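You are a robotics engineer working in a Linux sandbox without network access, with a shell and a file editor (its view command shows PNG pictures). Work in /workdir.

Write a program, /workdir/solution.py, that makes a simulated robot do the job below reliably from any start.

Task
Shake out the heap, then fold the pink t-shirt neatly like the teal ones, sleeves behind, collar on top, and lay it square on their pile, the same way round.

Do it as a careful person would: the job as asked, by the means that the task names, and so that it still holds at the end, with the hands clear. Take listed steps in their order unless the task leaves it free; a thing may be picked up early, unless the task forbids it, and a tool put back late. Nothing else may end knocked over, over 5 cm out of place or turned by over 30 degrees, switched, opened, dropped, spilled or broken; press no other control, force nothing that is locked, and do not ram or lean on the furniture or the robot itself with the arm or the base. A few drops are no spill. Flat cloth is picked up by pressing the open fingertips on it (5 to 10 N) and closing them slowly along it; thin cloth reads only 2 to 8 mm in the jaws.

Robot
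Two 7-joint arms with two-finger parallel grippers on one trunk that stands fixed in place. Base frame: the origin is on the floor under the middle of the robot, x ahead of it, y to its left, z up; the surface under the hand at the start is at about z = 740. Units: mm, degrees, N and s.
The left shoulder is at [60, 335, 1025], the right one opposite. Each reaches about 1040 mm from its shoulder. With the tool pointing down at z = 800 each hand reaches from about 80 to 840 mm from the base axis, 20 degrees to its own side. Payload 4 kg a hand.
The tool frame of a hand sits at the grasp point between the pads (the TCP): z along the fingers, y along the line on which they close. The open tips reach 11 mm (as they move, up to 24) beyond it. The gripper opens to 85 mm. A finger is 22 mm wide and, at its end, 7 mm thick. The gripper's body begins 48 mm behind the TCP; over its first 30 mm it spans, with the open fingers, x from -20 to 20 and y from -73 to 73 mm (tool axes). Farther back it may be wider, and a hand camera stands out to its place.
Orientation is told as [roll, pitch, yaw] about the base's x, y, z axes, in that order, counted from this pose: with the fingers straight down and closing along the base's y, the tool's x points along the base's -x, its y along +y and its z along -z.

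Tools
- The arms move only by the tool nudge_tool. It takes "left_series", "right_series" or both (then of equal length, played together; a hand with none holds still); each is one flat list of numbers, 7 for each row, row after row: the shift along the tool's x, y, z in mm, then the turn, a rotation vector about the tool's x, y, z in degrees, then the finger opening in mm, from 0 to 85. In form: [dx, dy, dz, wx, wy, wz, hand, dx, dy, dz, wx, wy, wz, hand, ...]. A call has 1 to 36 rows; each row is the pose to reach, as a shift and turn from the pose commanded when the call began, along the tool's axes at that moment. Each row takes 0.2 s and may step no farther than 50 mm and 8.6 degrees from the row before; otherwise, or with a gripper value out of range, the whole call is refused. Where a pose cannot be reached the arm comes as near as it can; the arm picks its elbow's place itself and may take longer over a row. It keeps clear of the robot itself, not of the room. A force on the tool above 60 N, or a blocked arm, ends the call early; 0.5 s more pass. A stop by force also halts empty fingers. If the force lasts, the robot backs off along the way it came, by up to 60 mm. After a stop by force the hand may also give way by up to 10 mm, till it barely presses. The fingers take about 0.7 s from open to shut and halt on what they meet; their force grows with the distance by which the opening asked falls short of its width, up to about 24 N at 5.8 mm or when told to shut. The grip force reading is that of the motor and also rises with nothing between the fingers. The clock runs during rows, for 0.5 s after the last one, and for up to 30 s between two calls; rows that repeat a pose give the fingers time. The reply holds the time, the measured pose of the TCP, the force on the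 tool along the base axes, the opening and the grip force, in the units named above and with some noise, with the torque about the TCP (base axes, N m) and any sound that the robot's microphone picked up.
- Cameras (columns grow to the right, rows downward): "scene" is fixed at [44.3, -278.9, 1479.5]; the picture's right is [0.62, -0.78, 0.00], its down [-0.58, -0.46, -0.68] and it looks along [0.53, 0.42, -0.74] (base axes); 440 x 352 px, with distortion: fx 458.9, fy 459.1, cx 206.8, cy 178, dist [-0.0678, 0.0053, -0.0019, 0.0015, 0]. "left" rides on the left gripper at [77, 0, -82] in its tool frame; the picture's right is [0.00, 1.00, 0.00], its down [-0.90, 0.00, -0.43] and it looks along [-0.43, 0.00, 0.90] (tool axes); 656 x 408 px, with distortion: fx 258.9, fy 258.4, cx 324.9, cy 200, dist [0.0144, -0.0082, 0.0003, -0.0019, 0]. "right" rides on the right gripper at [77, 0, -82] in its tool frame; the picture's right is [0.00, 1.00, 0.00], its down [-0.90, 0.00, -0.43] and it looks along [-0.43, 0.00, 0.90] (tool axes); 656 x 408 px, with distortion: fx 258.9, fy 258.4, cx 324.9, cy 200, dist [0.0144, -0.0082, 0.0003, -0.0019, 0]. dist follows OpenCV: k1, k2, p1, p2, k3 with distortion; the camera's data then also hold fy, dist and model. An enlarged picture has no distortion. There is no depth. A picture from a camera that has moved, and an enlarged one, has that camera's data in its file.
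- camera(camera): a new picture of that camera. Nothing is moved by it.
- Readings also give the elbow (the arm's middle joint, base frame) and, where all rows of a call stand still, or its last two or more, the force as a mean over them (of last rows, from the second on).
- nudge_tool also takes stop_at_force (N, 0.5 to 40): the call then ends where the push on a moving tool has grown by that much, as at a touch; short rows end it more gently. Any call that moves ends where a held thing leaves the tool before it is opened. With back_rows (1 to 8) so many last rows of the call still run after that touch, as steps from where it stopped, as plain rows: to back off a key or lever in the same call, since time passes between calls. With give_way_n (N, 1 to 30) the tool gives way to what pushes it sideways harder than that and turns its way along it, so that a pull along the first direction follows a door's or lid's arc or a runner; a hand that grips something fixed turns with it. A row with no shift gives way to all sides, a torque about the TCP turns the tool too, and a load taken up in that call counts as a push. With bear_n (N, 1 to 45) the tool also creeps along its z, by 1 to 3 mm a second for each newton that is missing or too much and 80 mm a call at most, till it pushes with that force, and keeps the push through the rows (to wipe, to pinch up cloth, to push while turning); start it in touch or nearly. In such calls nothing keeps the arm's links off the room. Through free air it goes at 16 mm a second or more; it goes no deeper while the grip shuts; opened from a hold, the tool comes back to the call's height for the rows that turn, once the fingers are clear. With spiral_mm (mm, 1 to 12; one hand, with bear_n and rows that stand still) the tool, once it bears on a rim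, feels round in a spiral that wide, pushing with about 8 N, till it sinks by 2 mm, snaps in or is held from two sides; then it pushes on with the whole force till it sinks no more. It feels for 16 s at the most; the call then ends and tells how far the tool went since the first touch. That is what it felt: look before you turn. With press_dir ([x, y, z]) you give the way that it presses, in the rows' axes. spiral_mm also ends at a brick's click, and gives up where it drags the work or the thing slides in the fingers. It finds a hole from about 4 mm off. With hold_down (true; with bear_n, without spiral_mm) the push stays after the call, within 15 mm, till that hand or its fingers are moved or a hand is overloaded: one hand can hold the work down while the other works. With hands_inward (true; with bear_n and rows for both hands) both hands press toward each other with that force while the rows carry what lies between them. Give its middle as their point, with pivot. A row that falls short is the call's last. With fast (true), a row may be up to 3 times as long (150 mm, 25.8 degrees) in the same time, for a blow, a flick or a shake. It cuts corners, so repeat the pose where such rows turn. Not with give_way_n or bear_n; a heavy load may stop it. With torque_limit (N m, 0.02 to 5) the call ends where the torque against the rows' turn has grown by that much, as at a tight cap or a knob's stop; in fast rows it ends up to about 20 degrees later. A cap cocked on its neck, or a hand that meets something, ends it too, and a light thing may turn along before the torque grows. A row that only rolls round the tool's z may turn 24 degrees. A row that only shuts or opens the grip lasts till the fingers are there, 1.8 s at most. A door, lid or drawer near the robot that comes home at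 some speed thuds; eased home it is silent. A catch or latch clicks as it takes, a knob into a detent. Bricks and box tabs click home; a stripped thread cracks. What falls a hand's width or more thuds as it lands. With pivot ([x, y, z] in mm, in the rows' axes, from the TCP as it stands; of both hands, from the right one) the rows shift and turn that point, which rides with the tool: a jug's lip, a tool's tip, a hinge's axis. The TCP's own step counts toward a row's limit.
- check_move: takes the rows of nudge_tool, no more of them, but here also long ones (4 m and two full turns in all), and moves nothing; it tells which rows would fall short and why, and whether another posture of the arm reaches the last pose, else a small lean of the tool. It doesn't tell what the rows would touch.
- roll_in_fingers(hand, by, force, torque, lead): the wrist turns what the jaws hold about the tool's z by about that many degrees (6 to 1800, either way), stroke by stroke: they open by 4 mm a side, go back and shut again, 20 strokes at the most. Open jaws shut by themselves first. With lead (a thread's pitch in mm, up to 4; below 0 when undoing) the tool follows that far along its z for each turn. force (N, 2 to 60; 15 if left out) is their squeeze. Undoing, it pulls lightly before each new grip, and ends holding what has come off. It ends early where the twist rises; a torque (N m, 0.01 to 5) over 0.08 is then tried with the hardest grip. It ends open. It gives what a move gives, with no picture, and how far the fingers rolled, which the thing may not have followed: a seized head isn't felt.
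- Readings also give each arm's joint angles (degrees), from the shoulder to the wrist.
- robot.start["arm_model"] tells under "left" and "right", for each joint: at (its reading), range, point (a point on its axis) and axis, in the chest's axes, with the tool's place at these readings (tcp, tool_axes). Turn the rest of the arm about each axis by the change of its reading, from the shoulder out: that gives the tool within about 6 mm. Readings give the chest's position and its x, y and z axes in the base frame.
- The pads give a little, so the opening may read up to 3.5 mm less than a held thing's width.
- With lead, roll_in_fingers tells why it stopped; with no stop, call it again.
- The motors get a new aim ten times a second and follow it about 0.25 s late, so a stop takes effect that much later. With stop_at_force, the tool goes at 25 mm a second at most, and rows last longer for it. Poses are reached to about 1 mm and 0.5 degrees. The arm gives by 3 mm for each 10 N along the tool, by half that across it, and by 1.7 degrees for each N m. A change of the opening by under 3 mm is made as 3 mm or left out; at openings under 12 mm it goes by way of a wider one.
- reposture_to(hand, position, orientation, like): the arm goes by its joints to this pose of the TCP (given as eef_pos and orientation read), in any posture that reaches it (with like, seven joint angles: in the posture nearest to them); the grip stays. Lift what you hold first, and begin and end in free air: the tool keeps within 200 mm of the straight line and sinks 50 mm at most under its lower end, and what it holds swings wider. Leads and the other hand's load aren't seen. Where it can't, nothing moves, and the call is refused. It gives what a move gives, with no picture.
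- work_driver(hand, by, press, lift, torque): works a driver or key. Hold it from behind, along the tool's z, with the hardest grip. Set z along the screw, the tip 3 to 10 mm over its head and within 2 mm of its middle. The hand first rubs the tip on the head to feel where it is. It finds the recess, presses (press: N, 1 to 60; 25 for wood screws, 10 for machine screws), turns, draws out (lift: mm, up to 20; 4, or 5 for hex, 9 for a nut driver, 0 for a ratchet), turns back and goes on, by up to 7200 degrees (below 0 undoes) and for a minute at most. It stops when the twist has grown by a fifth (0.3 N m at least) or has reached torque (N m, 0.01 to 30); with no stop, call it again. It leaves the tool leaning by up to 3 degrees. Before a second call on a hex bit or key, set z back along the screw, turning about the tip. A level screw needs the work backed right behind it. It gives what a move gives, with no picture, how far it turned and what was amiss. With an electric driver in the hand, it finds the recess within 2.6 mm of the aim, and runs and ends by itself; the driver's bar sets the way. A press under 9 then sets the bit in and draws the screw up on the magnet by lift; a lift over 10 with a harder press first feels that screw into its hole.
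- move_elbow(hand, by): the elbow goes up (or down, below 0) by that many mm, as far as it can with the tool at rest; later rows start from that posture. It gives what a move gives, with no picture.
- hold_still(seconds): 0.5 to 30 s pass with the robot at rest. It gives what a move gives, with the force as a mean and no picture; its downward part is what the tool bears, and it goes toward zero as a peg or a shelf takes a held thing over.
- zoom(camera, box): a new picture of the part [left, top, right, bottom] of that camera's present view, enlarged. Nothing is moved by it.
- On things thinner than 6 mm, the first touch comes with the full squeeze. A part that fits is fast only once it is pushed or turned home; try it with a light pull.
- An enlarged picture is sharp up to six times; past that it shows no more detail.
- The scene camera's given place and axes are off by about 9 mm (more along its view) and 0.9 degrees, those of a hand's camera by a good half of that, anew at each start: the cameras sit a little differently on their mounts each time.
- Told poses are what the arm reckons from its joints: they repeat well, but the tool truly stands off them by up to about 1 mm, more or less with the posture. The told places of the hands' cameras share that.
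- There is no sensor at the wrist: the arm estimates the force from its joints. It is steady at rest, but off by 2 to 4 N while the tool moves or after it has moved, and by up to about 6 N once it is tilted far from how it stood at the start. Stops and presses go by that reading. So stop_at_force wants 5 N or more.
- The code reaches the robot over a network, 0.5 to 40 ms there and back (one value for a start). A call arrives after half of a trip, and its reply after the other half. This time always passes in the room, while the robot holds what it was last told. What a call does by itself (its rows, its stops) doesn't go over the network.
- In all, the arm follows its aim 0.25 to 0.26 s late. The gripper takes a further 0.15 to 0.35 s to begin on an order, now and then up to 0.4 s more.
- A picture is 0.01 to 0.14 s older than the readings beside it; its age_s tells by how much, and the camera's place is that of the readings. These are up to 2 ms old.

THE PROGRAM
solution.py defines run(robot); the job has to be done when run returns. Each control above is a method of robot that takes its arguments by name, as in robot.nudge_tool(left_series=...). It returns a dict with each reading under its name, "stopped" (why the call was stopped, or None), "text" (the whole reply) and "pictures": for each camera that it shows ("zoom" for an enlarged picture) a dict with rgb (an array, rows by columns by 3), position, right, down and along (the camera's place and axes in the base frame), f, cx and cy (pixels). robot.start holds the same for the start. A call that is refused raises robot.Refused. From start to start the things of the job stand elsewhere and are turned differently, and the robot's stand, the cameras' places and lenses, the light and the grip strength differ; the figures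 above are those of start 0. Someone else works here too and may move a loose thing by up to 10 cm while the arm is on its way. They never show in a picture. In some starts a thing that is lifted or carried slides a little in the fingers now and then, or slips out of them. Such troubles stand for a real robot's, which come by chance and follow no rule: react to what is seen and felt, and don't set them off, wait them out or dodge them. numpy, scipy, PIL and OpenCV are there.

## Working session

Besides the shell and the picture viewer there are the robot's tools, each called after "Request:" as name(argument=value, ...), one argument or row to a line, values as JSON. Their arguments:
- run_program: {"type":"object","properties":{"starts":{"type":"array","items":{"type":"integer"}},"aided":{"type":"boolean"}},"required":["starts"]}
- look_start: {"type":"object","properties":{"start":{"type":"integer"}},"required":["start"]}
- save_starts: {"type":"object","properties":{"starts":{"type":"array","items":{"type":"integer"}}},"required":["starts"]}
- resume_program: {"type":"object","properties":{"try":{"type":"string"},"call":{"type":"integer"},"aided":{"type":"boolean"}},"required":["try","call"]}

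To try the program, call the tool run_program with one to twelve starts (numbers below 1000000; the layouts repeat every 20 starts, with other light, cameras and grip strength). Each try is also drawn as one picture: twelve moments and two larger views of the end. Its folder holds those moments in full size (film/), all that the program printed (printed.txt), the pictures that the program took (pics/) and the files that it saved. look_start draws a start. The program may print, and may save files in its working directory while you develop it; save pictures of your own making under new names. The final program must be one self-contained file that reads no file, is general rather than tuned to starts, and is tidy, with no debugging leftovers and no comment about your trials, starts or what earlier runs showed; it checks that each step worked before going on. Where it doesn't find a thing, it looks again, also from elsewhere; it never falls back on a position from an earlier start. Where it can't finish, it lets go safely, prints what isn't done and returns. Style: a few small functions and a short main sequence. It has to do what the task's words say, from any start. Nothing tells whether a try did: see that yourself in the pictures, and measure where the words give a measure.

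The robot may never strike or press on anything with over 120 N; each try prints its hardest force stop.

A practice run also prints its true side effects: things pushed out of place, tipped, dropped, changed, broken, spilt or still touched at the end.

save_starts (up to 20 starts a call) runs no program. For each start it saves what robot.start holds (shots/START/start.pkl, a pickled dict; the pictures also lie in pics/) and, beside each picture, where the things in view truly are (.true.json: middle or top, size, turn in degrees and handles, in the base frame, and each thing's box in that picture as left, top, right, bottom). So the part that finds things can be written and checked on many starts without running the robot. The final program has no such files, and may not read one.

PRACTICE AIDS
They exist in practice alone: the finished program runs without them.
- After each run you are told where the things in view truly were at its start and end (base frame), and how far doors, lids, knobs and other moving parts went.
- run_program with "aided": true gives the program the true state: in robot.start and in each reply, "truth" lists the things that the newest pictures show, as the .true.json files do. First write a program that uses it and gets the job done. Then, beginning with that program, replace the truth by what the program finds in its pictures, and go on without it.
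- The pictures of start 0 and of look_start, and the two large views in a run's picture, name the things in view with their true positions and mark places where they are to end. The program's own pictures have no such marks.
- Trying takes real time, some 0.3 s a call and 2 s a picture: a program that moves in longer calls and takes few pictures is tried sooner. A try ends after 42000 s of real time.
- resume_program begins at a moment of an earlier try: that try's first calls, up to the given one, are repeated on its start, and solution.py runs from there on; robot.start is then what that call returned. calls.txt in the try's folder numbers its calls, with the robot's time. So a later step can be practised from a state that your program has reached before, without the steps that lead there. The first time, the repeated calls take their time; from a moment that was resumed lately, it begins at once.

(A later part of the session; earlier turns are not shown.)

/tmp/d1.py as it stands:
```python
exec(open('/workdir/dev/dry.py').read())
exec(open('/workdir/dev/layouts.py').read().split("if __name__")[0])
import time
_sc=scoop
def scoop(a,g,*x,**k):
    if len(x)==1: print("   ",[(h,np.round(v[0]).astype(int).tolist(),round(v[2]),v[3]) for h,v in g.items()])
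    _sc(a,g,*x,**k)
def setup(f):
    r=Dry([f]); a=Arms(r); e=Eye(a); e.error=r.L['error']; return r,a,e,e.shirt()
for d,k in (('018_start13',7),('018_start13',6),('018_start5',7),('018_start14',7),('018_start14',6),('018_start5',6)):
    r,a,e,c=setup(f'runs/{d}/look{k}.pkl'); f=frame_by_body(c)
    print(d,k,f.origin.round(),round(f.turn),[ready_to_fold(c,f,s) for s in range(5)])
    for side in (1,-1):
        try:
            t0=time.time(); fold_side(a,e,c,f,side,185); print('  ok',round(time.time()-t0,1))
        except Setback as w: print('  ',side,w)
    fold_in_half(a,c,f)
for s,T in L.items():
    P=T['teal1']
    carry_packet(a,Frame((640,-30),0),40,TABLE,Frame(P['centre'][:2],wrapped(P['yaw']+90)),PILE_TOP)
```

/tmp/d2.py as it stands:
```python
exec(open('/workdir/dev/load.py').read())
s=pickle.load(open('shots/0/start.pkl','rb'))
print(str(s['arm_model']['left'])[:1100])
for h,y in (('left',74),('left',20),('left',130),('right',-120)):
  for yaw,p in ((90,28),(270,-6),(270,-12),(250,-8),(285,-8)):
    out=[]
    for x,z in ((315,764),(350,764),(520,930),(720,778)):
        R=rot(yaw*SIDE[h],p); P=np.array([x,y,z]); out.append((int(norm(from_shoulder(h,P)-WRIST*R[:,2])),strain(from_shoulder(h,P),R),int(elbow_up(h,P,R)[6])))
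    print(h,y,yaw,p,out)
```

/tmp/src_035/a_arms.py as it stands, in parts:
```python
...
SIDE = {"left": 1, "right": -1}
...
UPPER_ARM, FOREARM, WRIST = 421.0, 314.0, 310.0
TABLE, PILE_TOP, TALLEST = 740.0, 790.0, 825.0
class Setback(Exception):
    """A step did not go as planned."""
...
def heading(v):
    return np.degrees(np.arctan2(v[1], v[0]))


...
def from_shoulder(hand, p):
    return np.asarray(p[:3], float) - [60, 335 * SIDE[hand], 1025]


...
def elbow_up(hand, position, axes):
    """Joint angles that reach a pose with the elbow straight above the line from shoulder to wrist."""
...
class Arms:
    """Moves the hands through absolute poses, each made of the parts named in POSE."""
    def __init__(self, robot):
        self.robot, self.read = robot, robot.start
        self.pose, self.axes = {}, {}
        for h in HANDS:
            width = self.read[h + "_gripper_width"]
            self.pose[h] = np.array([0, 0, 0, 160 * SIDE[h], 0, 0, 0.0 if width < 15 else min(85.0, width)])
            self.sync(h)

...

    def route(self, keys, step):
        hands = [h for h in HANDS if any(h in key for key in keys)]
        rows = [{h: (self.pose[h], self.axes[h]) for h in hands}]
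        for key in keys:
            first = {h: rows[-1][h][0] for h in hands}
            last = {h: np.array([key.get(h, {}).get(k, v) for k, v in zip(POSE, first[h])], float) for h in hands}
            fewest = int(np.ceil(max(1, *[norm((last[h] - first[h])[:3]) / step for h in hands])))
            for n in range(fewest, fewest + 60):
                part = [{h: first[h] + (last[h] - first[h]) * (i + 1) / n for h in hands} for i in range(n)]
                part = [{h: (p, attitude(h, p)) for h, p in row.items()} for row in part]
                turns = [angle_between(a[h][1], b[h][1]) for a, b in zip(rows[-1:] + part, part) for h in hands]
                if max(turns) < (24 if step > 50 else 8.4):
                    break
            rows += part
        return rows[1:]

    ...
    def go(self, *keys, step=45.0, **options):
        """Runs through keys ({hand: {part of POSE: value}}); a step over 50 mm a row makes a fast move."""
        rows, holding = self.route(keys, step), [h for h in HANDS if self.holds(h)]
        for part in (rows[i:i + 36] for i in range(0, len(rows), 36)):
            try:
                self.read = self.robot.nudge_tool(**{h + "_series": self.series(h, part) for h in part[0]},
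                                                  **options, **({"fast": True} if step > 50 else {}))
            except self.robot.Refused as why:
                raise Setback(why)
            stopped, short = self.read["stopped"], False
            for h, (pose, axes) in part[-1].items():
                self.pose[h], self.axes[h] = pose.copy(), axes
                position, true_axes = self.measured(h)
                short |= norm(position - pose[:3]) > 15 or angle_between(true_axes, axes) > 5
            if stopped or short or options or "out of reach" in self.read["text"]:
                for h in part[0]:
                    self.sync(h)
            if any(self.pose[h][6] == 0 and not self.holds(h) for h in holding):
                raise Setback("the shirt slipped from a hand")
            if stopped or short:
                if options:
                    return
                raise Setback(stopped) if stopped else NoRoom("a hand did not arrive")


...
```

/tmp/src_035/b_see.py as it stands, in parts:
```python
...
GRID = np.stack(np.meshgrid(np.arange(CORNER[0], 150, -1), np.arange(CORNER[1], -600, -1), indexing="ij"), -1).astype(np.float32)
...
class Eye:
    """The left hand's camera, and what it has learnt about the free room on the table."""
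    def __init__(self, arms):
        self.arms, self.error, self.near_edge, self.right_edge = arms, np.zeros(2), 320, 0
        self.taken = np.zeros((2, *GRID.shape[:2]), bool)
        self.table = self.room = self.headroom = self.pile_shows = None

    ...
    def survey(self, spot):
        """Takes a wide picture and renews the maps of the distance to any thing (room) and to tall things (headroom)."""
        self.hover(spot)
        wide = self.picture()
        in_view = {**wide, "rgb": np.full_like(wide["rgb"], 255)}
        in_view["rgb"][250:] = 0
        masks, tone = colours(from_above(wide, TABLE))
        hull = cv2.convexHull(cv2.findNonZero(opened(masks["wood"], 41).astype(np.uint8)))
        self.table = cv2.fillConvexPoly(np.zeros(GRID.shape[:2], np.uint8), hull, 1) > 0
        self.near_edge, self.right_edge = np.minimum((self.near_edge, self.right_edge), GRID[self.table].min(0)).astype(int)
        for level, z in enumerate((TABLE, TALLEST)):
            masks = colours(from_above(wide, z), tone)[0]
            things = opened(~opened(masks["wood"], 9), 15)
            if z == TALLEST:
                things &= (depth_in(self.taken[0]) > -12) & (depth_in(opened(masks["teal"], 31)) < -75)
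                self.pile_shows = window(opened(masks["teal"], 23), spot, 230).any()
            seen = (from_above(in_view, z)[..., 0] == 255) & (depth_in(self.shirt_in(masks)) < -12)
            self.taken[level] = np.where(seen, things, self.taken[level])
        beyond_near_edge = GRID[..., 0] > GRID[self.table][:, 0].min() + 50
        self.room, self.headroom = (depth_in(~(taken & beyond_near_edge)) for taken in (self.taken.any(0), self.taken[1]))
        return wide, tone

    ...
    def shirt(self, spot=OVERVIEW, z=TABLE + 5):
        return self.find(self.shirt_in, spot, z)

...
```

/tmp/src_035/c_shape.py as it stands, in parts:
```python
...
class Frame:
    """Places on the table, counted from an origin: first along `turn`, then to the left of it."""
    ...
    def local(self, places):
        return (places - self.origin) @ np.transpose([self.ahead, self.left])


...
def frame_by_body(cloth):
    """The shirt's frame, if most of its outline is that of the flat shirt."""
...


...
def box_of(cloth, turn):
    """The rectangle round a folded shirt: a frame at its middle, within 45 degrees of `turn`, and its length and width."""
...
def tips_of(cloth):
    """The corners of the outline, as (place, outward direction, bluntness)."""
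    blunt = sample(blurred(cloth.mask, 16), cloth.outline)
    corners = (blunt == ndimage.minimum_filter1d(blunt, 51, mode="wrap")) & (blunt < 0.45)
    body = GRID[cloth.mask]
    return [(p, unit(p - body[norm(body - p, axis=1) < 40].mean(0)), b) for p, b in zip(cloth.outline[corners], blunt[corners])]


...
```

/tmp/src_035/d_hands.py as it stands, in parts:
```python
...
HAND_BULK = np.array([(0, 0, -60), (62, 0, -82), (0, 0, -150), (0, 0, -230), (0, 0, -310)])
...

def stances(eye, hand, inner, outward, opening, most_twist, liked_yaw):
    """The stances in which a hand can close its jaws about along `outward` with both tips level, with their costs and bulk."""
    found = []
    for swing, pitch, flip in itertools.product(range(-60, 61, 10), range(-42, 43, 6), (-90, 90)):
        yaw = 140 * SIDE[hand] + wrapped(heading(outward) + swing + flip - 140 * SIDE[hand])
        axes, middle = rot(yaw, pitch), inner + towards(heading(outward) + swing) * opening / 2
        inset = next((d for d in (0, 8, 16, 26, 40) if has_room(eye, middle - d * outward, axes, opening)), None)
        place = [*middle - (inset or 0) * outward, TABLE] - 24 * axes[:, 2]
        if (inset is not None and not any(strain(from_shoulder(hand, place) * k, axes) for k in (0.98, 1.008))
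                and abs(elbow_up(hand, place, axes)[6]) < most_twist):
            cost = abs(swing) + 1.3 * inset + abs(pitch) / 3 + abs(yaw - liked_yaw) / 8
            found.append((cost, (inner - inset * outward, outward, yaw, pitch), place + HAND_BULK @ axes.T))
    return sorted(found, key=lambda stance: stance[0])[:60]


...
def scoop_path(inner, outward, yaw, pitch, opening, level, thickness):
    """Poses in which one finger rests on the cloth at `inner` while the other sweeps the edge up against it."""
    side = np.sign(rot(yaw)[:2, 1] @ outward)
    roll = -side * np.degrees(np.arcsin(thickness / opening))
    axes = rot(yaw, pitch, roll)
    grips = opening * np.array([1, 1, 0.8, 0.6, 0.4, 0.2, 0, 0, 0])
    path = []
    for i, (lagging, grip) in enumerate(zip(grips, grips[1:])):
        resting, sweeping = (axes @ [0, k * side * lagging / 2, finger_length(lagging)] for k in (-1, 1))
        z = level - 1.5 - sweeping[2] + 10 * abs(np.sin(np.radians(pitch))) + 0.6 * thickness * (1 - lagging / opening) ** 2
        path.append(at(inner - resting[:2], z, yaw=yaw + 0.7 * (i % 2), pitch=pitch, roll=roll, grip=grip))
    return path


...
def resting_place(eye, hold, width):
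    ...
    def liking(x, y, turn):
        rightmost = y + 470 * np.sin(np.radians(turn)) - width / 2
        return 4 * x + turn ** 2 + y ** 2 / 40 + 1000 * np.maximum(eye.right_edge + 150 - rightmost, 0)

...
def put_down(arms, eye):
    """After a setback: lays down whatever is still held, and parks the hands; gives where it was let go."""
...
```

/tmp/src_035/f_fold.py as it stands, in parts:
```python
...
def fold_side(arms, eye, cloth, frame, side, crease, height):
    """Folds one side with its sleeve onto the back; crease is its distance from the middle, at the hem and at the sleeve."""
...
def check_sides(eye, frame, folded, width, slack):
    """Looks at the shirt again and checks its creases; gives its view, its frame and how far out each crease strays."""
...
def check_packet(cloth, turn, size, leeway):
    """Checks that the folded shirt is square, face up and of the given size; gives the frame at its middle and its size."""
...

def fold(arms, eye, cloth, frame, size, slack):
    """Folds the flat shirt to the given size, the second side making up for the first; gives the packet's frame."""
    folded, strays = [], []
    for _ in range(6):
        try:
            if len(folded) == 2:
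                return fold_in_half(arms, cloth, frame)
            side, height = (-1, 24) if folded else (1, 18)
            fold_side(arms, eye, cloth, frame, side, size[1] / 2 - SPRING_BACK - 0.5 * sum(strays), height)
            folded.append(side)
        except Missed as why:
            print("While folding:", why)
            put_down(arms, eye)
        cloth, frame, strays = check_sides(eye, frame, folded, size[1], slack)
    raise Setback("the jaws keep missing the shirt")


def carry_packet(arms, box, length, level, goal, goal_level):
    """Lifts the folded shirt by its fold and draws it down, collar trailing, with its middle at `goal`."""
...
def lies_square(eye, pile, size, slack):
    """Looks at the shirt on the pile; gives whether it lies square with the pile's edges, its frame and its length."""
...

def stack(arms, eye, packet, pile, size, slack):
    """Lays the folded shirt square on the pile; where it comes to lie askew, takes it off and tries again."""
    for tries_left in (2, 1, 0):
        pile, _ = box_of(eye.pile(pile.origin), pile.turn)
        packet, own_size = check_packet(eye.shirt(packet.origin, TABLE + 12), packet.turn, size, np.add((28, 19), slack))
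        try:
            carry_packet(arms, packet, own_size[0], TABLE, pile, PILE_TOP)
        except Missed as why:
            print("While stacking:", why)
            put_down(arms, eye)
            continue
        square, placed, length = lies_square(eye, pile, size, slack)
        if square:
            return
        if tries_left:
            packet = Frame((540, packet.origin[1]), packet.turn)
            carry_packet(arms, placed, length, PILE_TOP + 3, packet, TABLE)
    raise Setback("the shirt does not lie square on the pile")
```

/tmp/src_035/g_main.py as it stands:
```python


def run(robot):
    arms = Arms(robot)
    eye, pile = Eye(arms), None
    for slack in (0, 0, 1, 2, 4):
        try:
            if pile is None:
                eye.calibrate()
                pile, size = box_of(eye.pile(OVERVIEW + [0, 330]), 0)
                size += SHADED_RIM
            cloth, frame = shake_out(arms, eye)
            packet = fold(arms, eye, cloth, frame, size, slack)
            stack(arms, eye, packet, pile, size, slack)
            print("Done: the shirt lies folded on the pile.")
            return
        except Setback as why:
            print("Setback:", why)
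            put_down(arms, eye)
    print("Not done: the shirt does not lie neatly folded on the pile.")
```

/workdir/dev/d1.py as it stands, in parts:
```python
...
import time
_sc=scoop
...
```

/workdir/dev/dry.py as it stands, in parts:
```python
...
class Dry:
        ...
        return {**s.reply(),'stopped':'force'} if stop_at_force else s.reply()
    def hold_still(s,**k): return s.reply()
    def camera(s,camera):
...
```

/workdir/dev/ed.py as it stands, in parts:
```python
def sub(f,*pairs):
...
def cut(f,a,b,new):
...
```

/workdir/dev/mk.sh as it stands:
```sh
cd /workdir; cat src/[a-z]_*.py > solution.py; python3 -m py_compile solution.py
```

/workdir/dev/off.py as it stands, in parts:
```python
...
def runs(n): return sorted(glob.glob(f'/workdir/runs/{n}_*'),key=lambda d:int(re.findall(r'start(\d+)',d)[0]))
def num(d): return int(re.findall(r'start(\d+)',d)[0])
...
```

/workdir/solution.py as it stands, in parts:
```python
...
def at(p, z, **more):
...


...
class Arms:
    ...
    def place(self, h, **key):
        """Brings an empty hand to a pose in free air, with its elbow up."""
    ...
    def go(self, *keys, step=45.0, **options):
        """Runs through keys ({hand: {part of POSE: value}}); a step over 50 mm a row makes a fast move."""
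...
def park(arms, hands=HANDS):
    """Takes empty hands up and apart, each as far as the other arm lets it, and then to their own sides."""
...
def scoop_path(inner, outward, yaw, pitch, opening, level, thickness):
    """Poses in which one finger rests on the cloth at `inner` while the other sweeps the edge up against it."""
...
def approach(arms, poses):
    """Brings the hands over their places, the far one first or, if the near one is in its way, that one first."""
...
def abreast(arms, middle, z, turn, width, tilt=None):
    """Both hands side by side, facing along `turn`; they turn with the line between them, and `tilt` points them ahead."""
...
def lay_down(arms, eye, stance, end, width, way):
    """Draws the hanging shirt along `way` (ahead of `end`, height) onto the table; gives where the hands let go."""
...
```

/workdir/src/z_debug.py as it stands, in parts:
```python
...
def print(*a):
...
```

View /workdir/view/a.png

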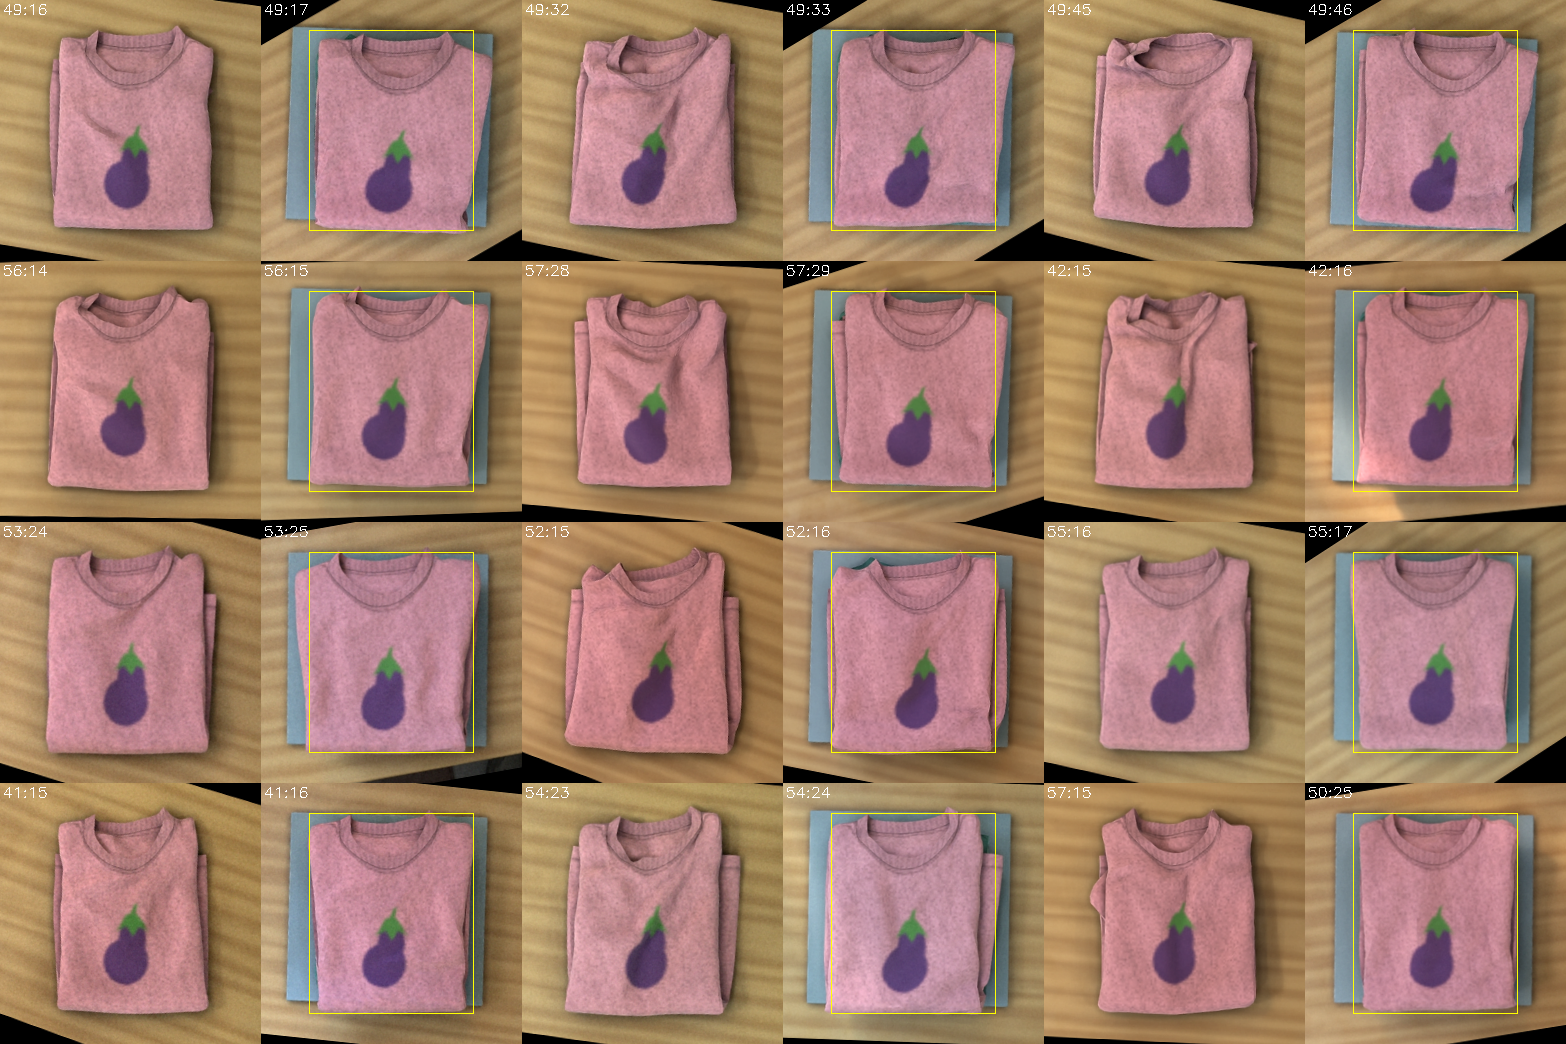

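```bash
cd /workdir && python3 - <<'E'
exec(open('/workdir/dev/ed.py').read())
sub('a_arms.py',
('''        self.pose, self.axes = {}, {}
''','''        self.pose, self.axes, self.wall = {}, {}, 0
'''),
('''    def route(self, keys, step):''','''    def tuck_elbow(self):
        """Lifts the right elbow where it has swung out toward the wall at the table's end."""
        if self.read["right_elbow"][1] < self.wall + 190:
            with suppress(self.robot.Refused):
                self.read = self.robot.move_elbow(hand="right", by=150)

    def route(self, keys, step):'''),
('''        for part in (rows[i:i + 36] for i in range(0, len(rows), 36)):
''','''        for part in (rows[i:i + 36] for i in range(0, len(rows), 36)):
            if "right" in part[0]:
                self.tuck_elbow()
'''))
sub('b_see.py',
('''self.arms, self.error, self.near_edge, self.right_edge = arms, np.zeros(2), 320, 0''','''self.arms, self.error, self.near_edge = arms, np.zeros(2), 320'''),
('''self.near_edge, self.right_edge = np.minimum((self.near_edge, self.right_edge), GRID''','''self.near_edge, self.arms.wall = np.minimum((self.near_edge, self.arms.wall), GRID'''))
sub('d_hands.py',
('eye.right_edge','eye.arms.wall'),
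('''def stances(eye''','''def bulk_of(hand, position, axes):
    """Points along the forearm and in the hand, the wrist last."""
    swing, slope = elbow_up(hand, position, axes)[:2]
    upper_arm = Rot.from_euler("ZY", [-swing * SIDE[hand], slope], degrees=True).apply([0, 0, UPPER_ARM])
    points = position + HAND_BULK @ axes.T
    return np.vstack([np.linspace(position - from_shoulder(hand, position) + upper_arm, points[-1], 6)[:-1], points])


def stances(eye'''),
('''outward, yaw, pitch), place + HAND_BULK @ axes.T))''','''outward, yaw, pitch), bulk_of(hand, place + [0, 0, 165], axes)))'''),
('''    path = []
    for i, (lagging''','''    path, press = [], np.interp(inner[0], (450, 650), (1.5, 2.7))
    for i, (lagging'''),
('z = level - 1.5 - sweeping[2]','z = level - press - sweeping[2]'))
cut('f_fold.py','def stack(',None,'''def stack(arms, eye, packet, pile, size, lead, slack):
    """Lays the folded shirt square on the pile; where it comes to lie askew, takes it off and tries again.

    lead is how far to the left of the pile the hands aim, in mm and in degrees; each miss corrects it.
    """
    for tries_left in (2, 1, 0):
        pile, _ = box_of(eye.pile(pile.origin), pile.turn)
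        packet, own_size = check_packet(eye.shirt(packet.origin, TABLE + 12), packet.turn, size, np.add((28, 19), slack))
        try:
            carry_packet(arms, packet, own_size[0], TABLE, Frame(pile((0, lead[0])), pile.turn + lead[1]), PILE_TOP)
        except Missed as why:
            print("While stacking:", why)
            put_down(arms, eye)
            continue
        square, placed, length = lies_square(eye, pile, size, slack)
        if square:
            return
        lead -= np.clip([pile.local(placed.origin)[1], placed.turn - pile.turn], (-10, -4), (10, 4)) / 2
        if tries_left:
            packet = Frame((540, packet.origin[1]), packet.turn)
            carry_packet(arms, placed, length, PILE_TOP + 3, packet, TABLE)
    raise Setback("the shirt does not lie square on the pile")
''')
sub('g_main.py',('eye, pile = Eye(arms), None','eye, pile, lead = Eye(arms), None, np.array([1.5, 1.5])'),('size, slack)\n            print("Done','size, lead, slack)\n            print("Done'))
E
sed -i 's/    def hold_still(s,\*\*k): return s.reply()/&\n    def move_elbow(s,**k): return s.reply()/' dev/dry.py; cat dev/off.py | head -30; sh dev/mk.sh
cat > dev/d3.py <<'E'
exec(open('/workdir/dev/dry.py').read())
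import re,time
class Got(Exception): pass
def scoop(a,g,*x,**k): raise Got(" ".join(f"{h} {np.round(v[0]).astype(int).tolist()} {int(heading(v[1]))} {[round(v[2]),v[3]]}" for h,v in g.items()))
for run in sys.argv[1:]:
  for d in runs(run):
    L=open(d+'/log.txt').read().split('\n'); k=0
    for i,l in enumerate(L):
        if m:=re.match(r'LOOK (\d+) area (\d+)',l): k=int(m[1]); ar=int(m[2])
        if l.startswith('NOTE sides') and ar>100 and L[i+1].startswith('SCOOP'):
            r=Dry([f'{d}/look{j}.pkl' for j in (1,2,k-1,k)]); a=Arms(r); e=Eye(a); e.error=r.L['error']; e.shirt(); e.shirt(); c=e.shirt(); f=frame_by_body(c)
            if not f: continue
            c,f,st=check_sides(e,f,[1],190,4); t0=time.time()
            try: fold_side(a,e,c,f,-1,np.full(2,90.),18)
            except (Got,Setback) as g:
                old=re.findall(r'\] -?\d+ (\[.*?\])',L[i+1]); new=re.findall(r'\] -?\d+ (\[.*?\])',str(g))
                if not new or abs(np.array([eval(x) for x in old])-[eval(x) for x in new]).max()>3: print(run,num(d),k,L[i+1],'\n     ->',g,round(time.time()-t0,1))
E
python3 dev/d3.py 034 035
```

```text
import sys,os,pickle,glob,re,json,time
for f in sorted(glob.glob('/workdir/src/[a-y]_*.py')): exec(compile(open(f).read(),f,'exec'))
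os.chdir('/workdir')
def runs(n): return sorted(glob.glob(f'/workdir/runs/{n}_*'),key=lambda d:int(re.findall(r'start(\d+)',d)[0]))
def num(d): return int(re.findall(r'start(\d+)',d)[0])
def px(p): return (int(round(CORNER[1]-p[1])),int(round(CORNER[0]-p[0])))
def sheet(ims,cols,out='/workdir/view/a.png'):
    H=max(i.shape[0] for i in ims);W=max(i.shape[1] for i in ims)
    ims=[np.pad(i,((0,H-i.shape[0]),(0,W-i.shape[1]),(0,0))) for i in ims]
    while len(ims)%cols: ims.append(np.zeros_like(ims[0]))
    cv2.imwrite(out,np.vstack([np.hstack(ims[r:r+cols]) for r in range(0,len(ims),cols)])[...,::-1])
class FakeEye(Eye):
    def __init__(s,wide,zoom,error=np.zeros(2)):
        Eye.__init__(s,None); s.w,s.z,s.error=wide,zoom,error
    def hover(s,*a): pass
    def picture(s,box=None):
        p=s.z if box else s.w; return {**p,'position':p['position']+image_plane(p)@s.error}
NOTE sides 0.10033743 [ 93.  98. 101. 103. 103. 103. 103. 103. 103. 101. 100. 100.  99.  97.
  97.]
NOTE sides 0.13216047 [88. 89. 90. 92. 93. 93. 93. 93. 93. 94. 95. 95. 90. 94. 96.]
NOTE sides 0.049658593 [96. 96. 97. 96. 97. 97. 97. 98. 97. 98. 98. 98. 99. 99. 96.]/workdir/src/b_see.py:96: RuntimeWarning: Mean of empty slice.
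  self.area, self.centre = mask.sum(), GRID[mask].mean(0, dtype=float)
numpy/_core/_methods.py:136: RuntimeWarning: invalid value encountered in divide
  ret = um.true_divide(
Traceback (most recent call last):
  File "/workdir/dev/d3.py", line 11, in <module>
    r=Dry([f'{d}/look{j}.pkl' for j in (1,2,k-1,k)]); a=Arms(r); e=Eye(a); e.error=r.L['error']; e.shirt(); e.shirt(); c=e.shirt(); f=frame_by_body(c)
                                                                                                 ~~~~~~~^^
  File "/workdir/src/b_see.py", line 180, in shirt
    return self.find(self.shirt_in, spot, z)
           ~~~~~~~~~^^^^^^^^^^^^^^^^^^^^^^^^
  File "<string>", line 34, in _find
  File "/workdir/src/b_see.py", line 99, in __init__
    self.outline = outline_of(mask)
                   ~~~~~~~~~~^^^^^^
  File "/workdir/src/b_see.py", line 60, in outline_of
    contour = max(cv2.findContours(mask.astype(np.uint8), cv2.RETR_EXTERNAL, cv2.CHAIN_APPROX_NONE)[0], key=len)
ValueError: max() iterable argument is empty
```

```bash
cd /workdir && sed -i 's/Eye.__init__(s,None)/Eye.__init__(s,__import__("types").SimpleNamespace(wall=0))/' dev/off.py && sed -i 's/e.shirt(); e.shirt(); c=e.shirt()/e.pile(OVERVIEW); e.shirt(); c=e.shirt()/' dev/d3.py && python3 dev/d3.py 034 035 | grep -E "SCOOP|->"
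```

```text
034 28 17 SCOOP right [602, 113] 113 [-157, 6] left [356, 58] 113 [193, 0] 
     -> right [602, 113] 113 [-157, 6] left [356, 58] 113 [183, 6] 0.2
035 40 14 SCOOP right [646, 156] 97 [-173, 18] left [369, 160] 97 [67, -24] 
     -> right [646, 156] 97 [-173, 18] left [369, 160] 97 [67, -12] 0.1
035 40 25 SCOOP right [644, 175] 99 [-170, 24] left [372, 163] 99 [70, -24] 
     -> right [644, 175] 99 [-170, 24] left [372, 163] 99 [250, -12] 0.1
```

```bash
cd /workdir && sh dev/mk.sh && cat >> solution.py <<'E'

def scoop(arms, grips, opening, thickness=0.0, level=TABLE):
    paths = {h: scoop_path(*grip, opening, level, thickness) for h, grip in grips.items()}
    approach(arms, {h: path[0] for h, path in paths.items()})
    arms.go({h: {**path[0], "z": level + 70} for h, path in paths.items()}, step=120)
def _run(robot):
    arms = Arms(robot); eye = Eye(arms)
    eye.shirt(); print("NOTE wall", arms.wall)
    carry_packet(arms, Frame((440, 322), -33.5), 225, PILE_TOP, Frame((540, 15), 8), TABLE + 45)
    print("NOTE pose", arms.pose["right"])
    park(arms)
    arms.place("left", **at((520, 80), 1200, yaw=150)); arms.place("right", **at((520, -120), 1200, yaw=-170))
    arms.go(abreast(arms, np.array([520, -20]), 1200, 0, 214, 50))
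    end = Frame((360, -30), 12)
    lay_down(arms, eye, lambda p, z: abreast(arms, p, max(z, 830), end.turn, 214, 50 * min(max(z - 810, 0) / 150, 1)), end, 214, [(470, 1195), (450, 1135)])
    print("NOTE pose", arms.pose["right"])
    park(arms)
E
```

```text
(no output)
```

Request:
run_program(
  starts=[49],
  aided=true,
)

```text
start 49: the program ran to its end; ended at 85 s after 31 calls; force stops 0; side effects: none; picture: runs/037_start49/film.png
truly, at the start (base frame, mm): pink t-shirt middle [484.0, 19.0, 768.0], its own corners (two of the hem, then the upper outer ends) [[442.0, 69.0, 742.0], [417.0, -19.0, 742.0], [427.0, -58.0, 741.0], [493.0, 112.0, 741.0]], the middle of its top edge [555.0, -54.0, 742.0], 20% lying open; folded teal t-shirt middle [444.0, 331.0, 779.0], turned -120.0 degrees; folded teal t-shirt middle [453.0, 334.0, 758.0], turned -123.0 degrees; ironing pad middle [451.0, 333.0, 744.0], turned -122.0 degrees; washing tub middle [687.0, -342.0, 780.0], turned 178.0 degrees
truly, at the end (base frame, mm): pink t-shirt middle [484.0, 19.0, 768.0], its own corners (two of the hem, then the upper outer ends) [[442.0, 69.0, 742.0], [417.0, -19.0, 742.0], [427.0, -58.0, 741.0], [493.0, 112.0, 741.0]], the middle of its top edge [555.0, -54.0, 742.0], 20% lying open; folded teal t-shirt middle [444.0, 331.0, 779.0], turned -120.0 degrees; folded teal t-shirt middle [453.0, 334.0, 758.0], turned -123.0 degrees; ironing pad middle [451.0, 333.0, 744.0], turned -122.0 degrees; washing tub middle [687.0, -342.0, 780.0], turned 178.0 degrees
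```

```bash
cd /workdir && cut -c1-220 runs/036_start49/log.txt
```

```text
cut: runs/036_start49/log.txt: No such file or directory
```

```bash
cd /workdir && cut -c1-220 runs/037_start49/log.txt; ls runs | tail -4
```

```text
  #1 rep t8+8.2 real13  r[470, -290, 1040] w85.3 F[0, 0, 0] e-325 q7=-5
  #2 rep t19+11.0 real18  l[359, 0, 1245] w85.3 F[2, 0, -1] e266 q7=-57
  #3 nud t20+0.7 real1  l[359, 0, 1245] w85.3 F[2, 0, -1] e266 q7=-57
LOOK 1 area 30 motif 0 open 0.20 [[442, 69, 742], [417, -19, 742], [427, -58, 741], [493, 112, 741], [555, -54, 742]] [[452, 135], [409, -64], [554, -85], [543, 99]] 813.00
NOTE wall -512
  #6 rep t25+5.3 real7  l[470, 430, 1040] w85.3 F[2, 0, 1] e360 q7=14
  #7 rep t28+2.6 real5  l[383, 431, 930] w85.3 F[3, 0, 0] e380 q7=-22
  #8 rep t32+4.0 real7  r[314, 327, 930] w85.3 F[0, 0, 1] e-63 q7=-47
  #9 nud t33+1.2 real2  l[383, 431, 860] w70.5 F[1, -1, 0] e387 q7=-13 r[314, 327, 860] w70.5 F[0, 0, 1] e-30 q7=-54
  #10 nud t36+2.7 real4  l[475, 370, 1070] w70.5 F[2, 0, 0] e340 q7=-42 r[406, 266, 1070] w70.5 F[-1, -1, 0] e-176 q7=-20
  #11 nud t38+2.6 real4  l[653, 91, 1035] w70.5 F[2, 0, 1] e213 q7=-112 r[670, -32, 1034] w70.5 F[-2, 1, 0] e-358 q7=70
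  #12 mov t40+2.0 real3  right hand out of reach, approached as far as the arm can: row 1 r[670, -32, 1035] w70.5 F[-3, 0, 1] e-311 q7=81
  #13 nud t44+3.5 real6  l[421, 58, 828] w70.5 F[2, 0, -1] e186 q7=-112 r[438, -64, 828] w70.5 F[-2, 0, 1] e-391 q7=110
  #14 mov t45+1.5 real3  right hand out of reach, approached as far as the arm can: row 1 r[438, -64, 828] w70.5 F[-2, 0, 1] e-335 q7=126
  #15 nud t47+1.8 real4  l[387, 54, 918] w35.1 F[2, 0, 0] e222 q7=-121 r[404, -69, 918] w35.1 F[-2, 0, 0] e-336 q7=115
NOTE pose [404, -70, 918, -82, 36, 0, 35]
  #16 mov t48+0.9 real1  right hand out of reach, approached as far as the arm can: row 1 r[405, -69, 918] w35.1 F[-2, 0, 0] e-336 q7=116
  #17 nud t49+0.9 real2  r[405, -198, 960] w35.1 F[-1, 1, 1] e-375 q7=124
  #18 nud t50+1.6 real3  l[387, 182, 960] w35.1 F[1, 0, 0] e339 q7=-62
  #19 rep t55+4.6 real7  l[470, 430, 1040] w35.1 F[1, 0, -1] e364 q7=13
  #20 rep t62+7.2 real12  r[470, -290, 1040] w35.1 F[-1, 1, 0] e-322 q7=-4
  #21 rep t65+2.6 real4  l[520, 80, 1200] w35.1 F[2, 1, 0] e255 q7=1
  #22 rep t68+2.6 real4  r[520, -120, 1200] w35.1 F[0, 0, 0] e-271 q7=-14
  #23 nud t70+2.2 real3  l[520, 86, 1200] w35.1 F[1, -1, 0] e323 q7=-59 r[520, -126, 1200] w35.1 F[0, 0, 3] e-341 q7=-61
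  #24 mov t70+0.8 real1  right hand out of reach, approached as far as the arm can: row 1 r[520, -127, 1200] w35.1 F[0, -1, 3] e-341 q7=-61
  #25 nud t73+2.5 real4  l[797, 172, 1196] w35.1 F[2, 2, -1] e235 q7=-33 r[841, -37, 1196] w35.1 F[2, 0, 2] e-228 q7=-13
  #26 nud t77+3.7 real6  l[339, 74, 830] w35.1 F[2, 1, 0] e231 q7=-51 r[382, -134, 830] w35.1 F[-1, 0, 0] e-264 q7=-22
  #27 nud t79+1.9 real3  l[305, 67, 920] w24.3 F[1, 2, -1] e283 q7=-45 r[348, -142, 921] w24.3 F[-1, 1, 0] e-305 q7=-18
NOTE pose [349, -142, 920, -158, 3, 0, 24]
  #28 nud t80+1.1 real2  r[349, -227, 960] w24.0 F[-1, -1, 0] e-331 q7=1
  #29 nud t81+0.9 real1  l[305, 152, 960] w24.3 F[2, -1, 0] e333 q7=-23
  #30 rep t83+2.6 real3  l[470, 430, 1040] w24.3 F[1, 0, 0] e364 q7=14
  #31 rep t85+2.2 real4  r[471, -290, 1040] w24.0 F[-1, 1, 0] e-326 q7=-5
035_start55
035_start56
035_start57
037_start49
```

```bash
cd /workdir && python3 - <<'E'
exec(open('/workdir/dev/ed.py').read())
sub('c_shape.py',('& (blunt < 0.45)','& (blunt <= max(0.45, blunt.min()))'))
E
cat > dev/final.sh <<'E'
cd /workdir; cat src/[a-y]_*.py | grep -v 'print("NOTE' > solution.py; python3 -m py_compile solution.py
E
sh dev/final.sh; wc -l solution.py; python3 -m pyflakes solution.py 2>&1 | head; python3 - <<'E'
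import ast,re,collections
s=open('/workdir/solution.py').read(); t=ast.parse(s)
names=[n.name for n in ast.walk(t) if isinstance(n,(ast.FunctionDef,ast.ClassDef))]+[x.id for n in t.body if isinstance(n,ast.Assign) for x in ast.walk(n.targets[0]) if isinstance(x,ast.Name)]
print([n for n in names if len(re.findall(r'\b'+n+r'\b',s))<2])
for f in ast.walk(t):
    if isinstance(f,ast.FunctionDef):
        st={x.id for x in ast.walk(f) if isinstance(x,ast.Name) and isinstance(x.ctx,ast.Store)}|{a.arg for a in f.args.args}
        ld={x.id for x in ast.walk(f) if isinstance(x,ast.Name) and isinstance(x.ctx,ast.Load)}
        if st-ld-{'_','self'}: print(f.name,st-ld-{'_','self'})
print(max(map(len,s.split('\n'))), sorted(((f.end_lineno-f.lineno,f.name) for f in ast.walk(t) if isinstance(f,ast.FunctionDef)))[-6:])
E
grep -n "print(" solution.py; python3 dev/d1.py | grep -v -E "^[0-9]+$|ok|\[\(" ; time python3 dev/d2.py 035
```

```text
1136 solution.py
python3.13: No module named pyflakes
['run', '__call__']
150 [(18, 'put_down'), (20, 'survey'), (21, 'stack'), (24, 'go'), (27, 'turn_over'), (31, 'two_handed')]
794:            print("While letting go:", why)
961:            print("While shaking out:", why)
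1066:            print("While folding:", why)
1106:            print("While stacking:", why)
1131:            print("Done: the shirt lies folded on the pile.")
1134:            print("Setback:", why)
1136:    print("Not done: the shirt does not lie neatly folded on the pile.")
018_start13 7 [730.  -8.] -176 [np.False_, np.False_, np.False_, np.False_, np.True_]
018_start13 6 [723.  -5.] -175 [np.True_, np.True_, np.True_, np.True_, np.True_]
018_start5 7 [737.   2.] 179 [np.False_, np.False_, np.True_, np.True_, np.True_]
018_start14 7 [745. -19.] -178 [np.False_, np.False_, np.False_, np.False_, np.False_]
018_start14 6 [729. -28.] 179 [np.False_, np.True_, np.True_, np.True_, np.True_]
018_start5 6 [740.  49.] -173 [np.False_, np.False_, np.False_, np.False_, np.False_]
40: on sh ti he tu he sh sh sh sh sh FLAT
41: on ti on he he sh sh sh sh FLAT
42: on he sh sh sh he sh sh sh FLAT
49: on ti he sh tu he he sh sh sh FLAT
50: on ti he ti he sh sh sh sh FLAT
51: on sh he he on on on sh sh sh sh FLAT
52: on sh he he sh ti sh sh sh FLAT
53: on ti ti he sh sh sh he sh sh he sh sh sh sh he FLAT
54: on ti ti ti sh tu he sh sh sh sh on sh sh FLAT
55: on sh he he ti he sh sh sh sh FLAT
56: on ti ti he sh sh sh sh FLAT
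57: on ti ti he sh sh sh sh sh FLAT
real	2m50.787s
user	2m48.271s
sys	0m4.920s
```

```bash
cd /workdir && sh dev/final.sh && rm -rf /tmp/src_038 && cp -r src /tmp/src_038 && md5sum solution.py
```

```text
d6e4e496bdbf55a70d0613e0576f74da  solution.py
```

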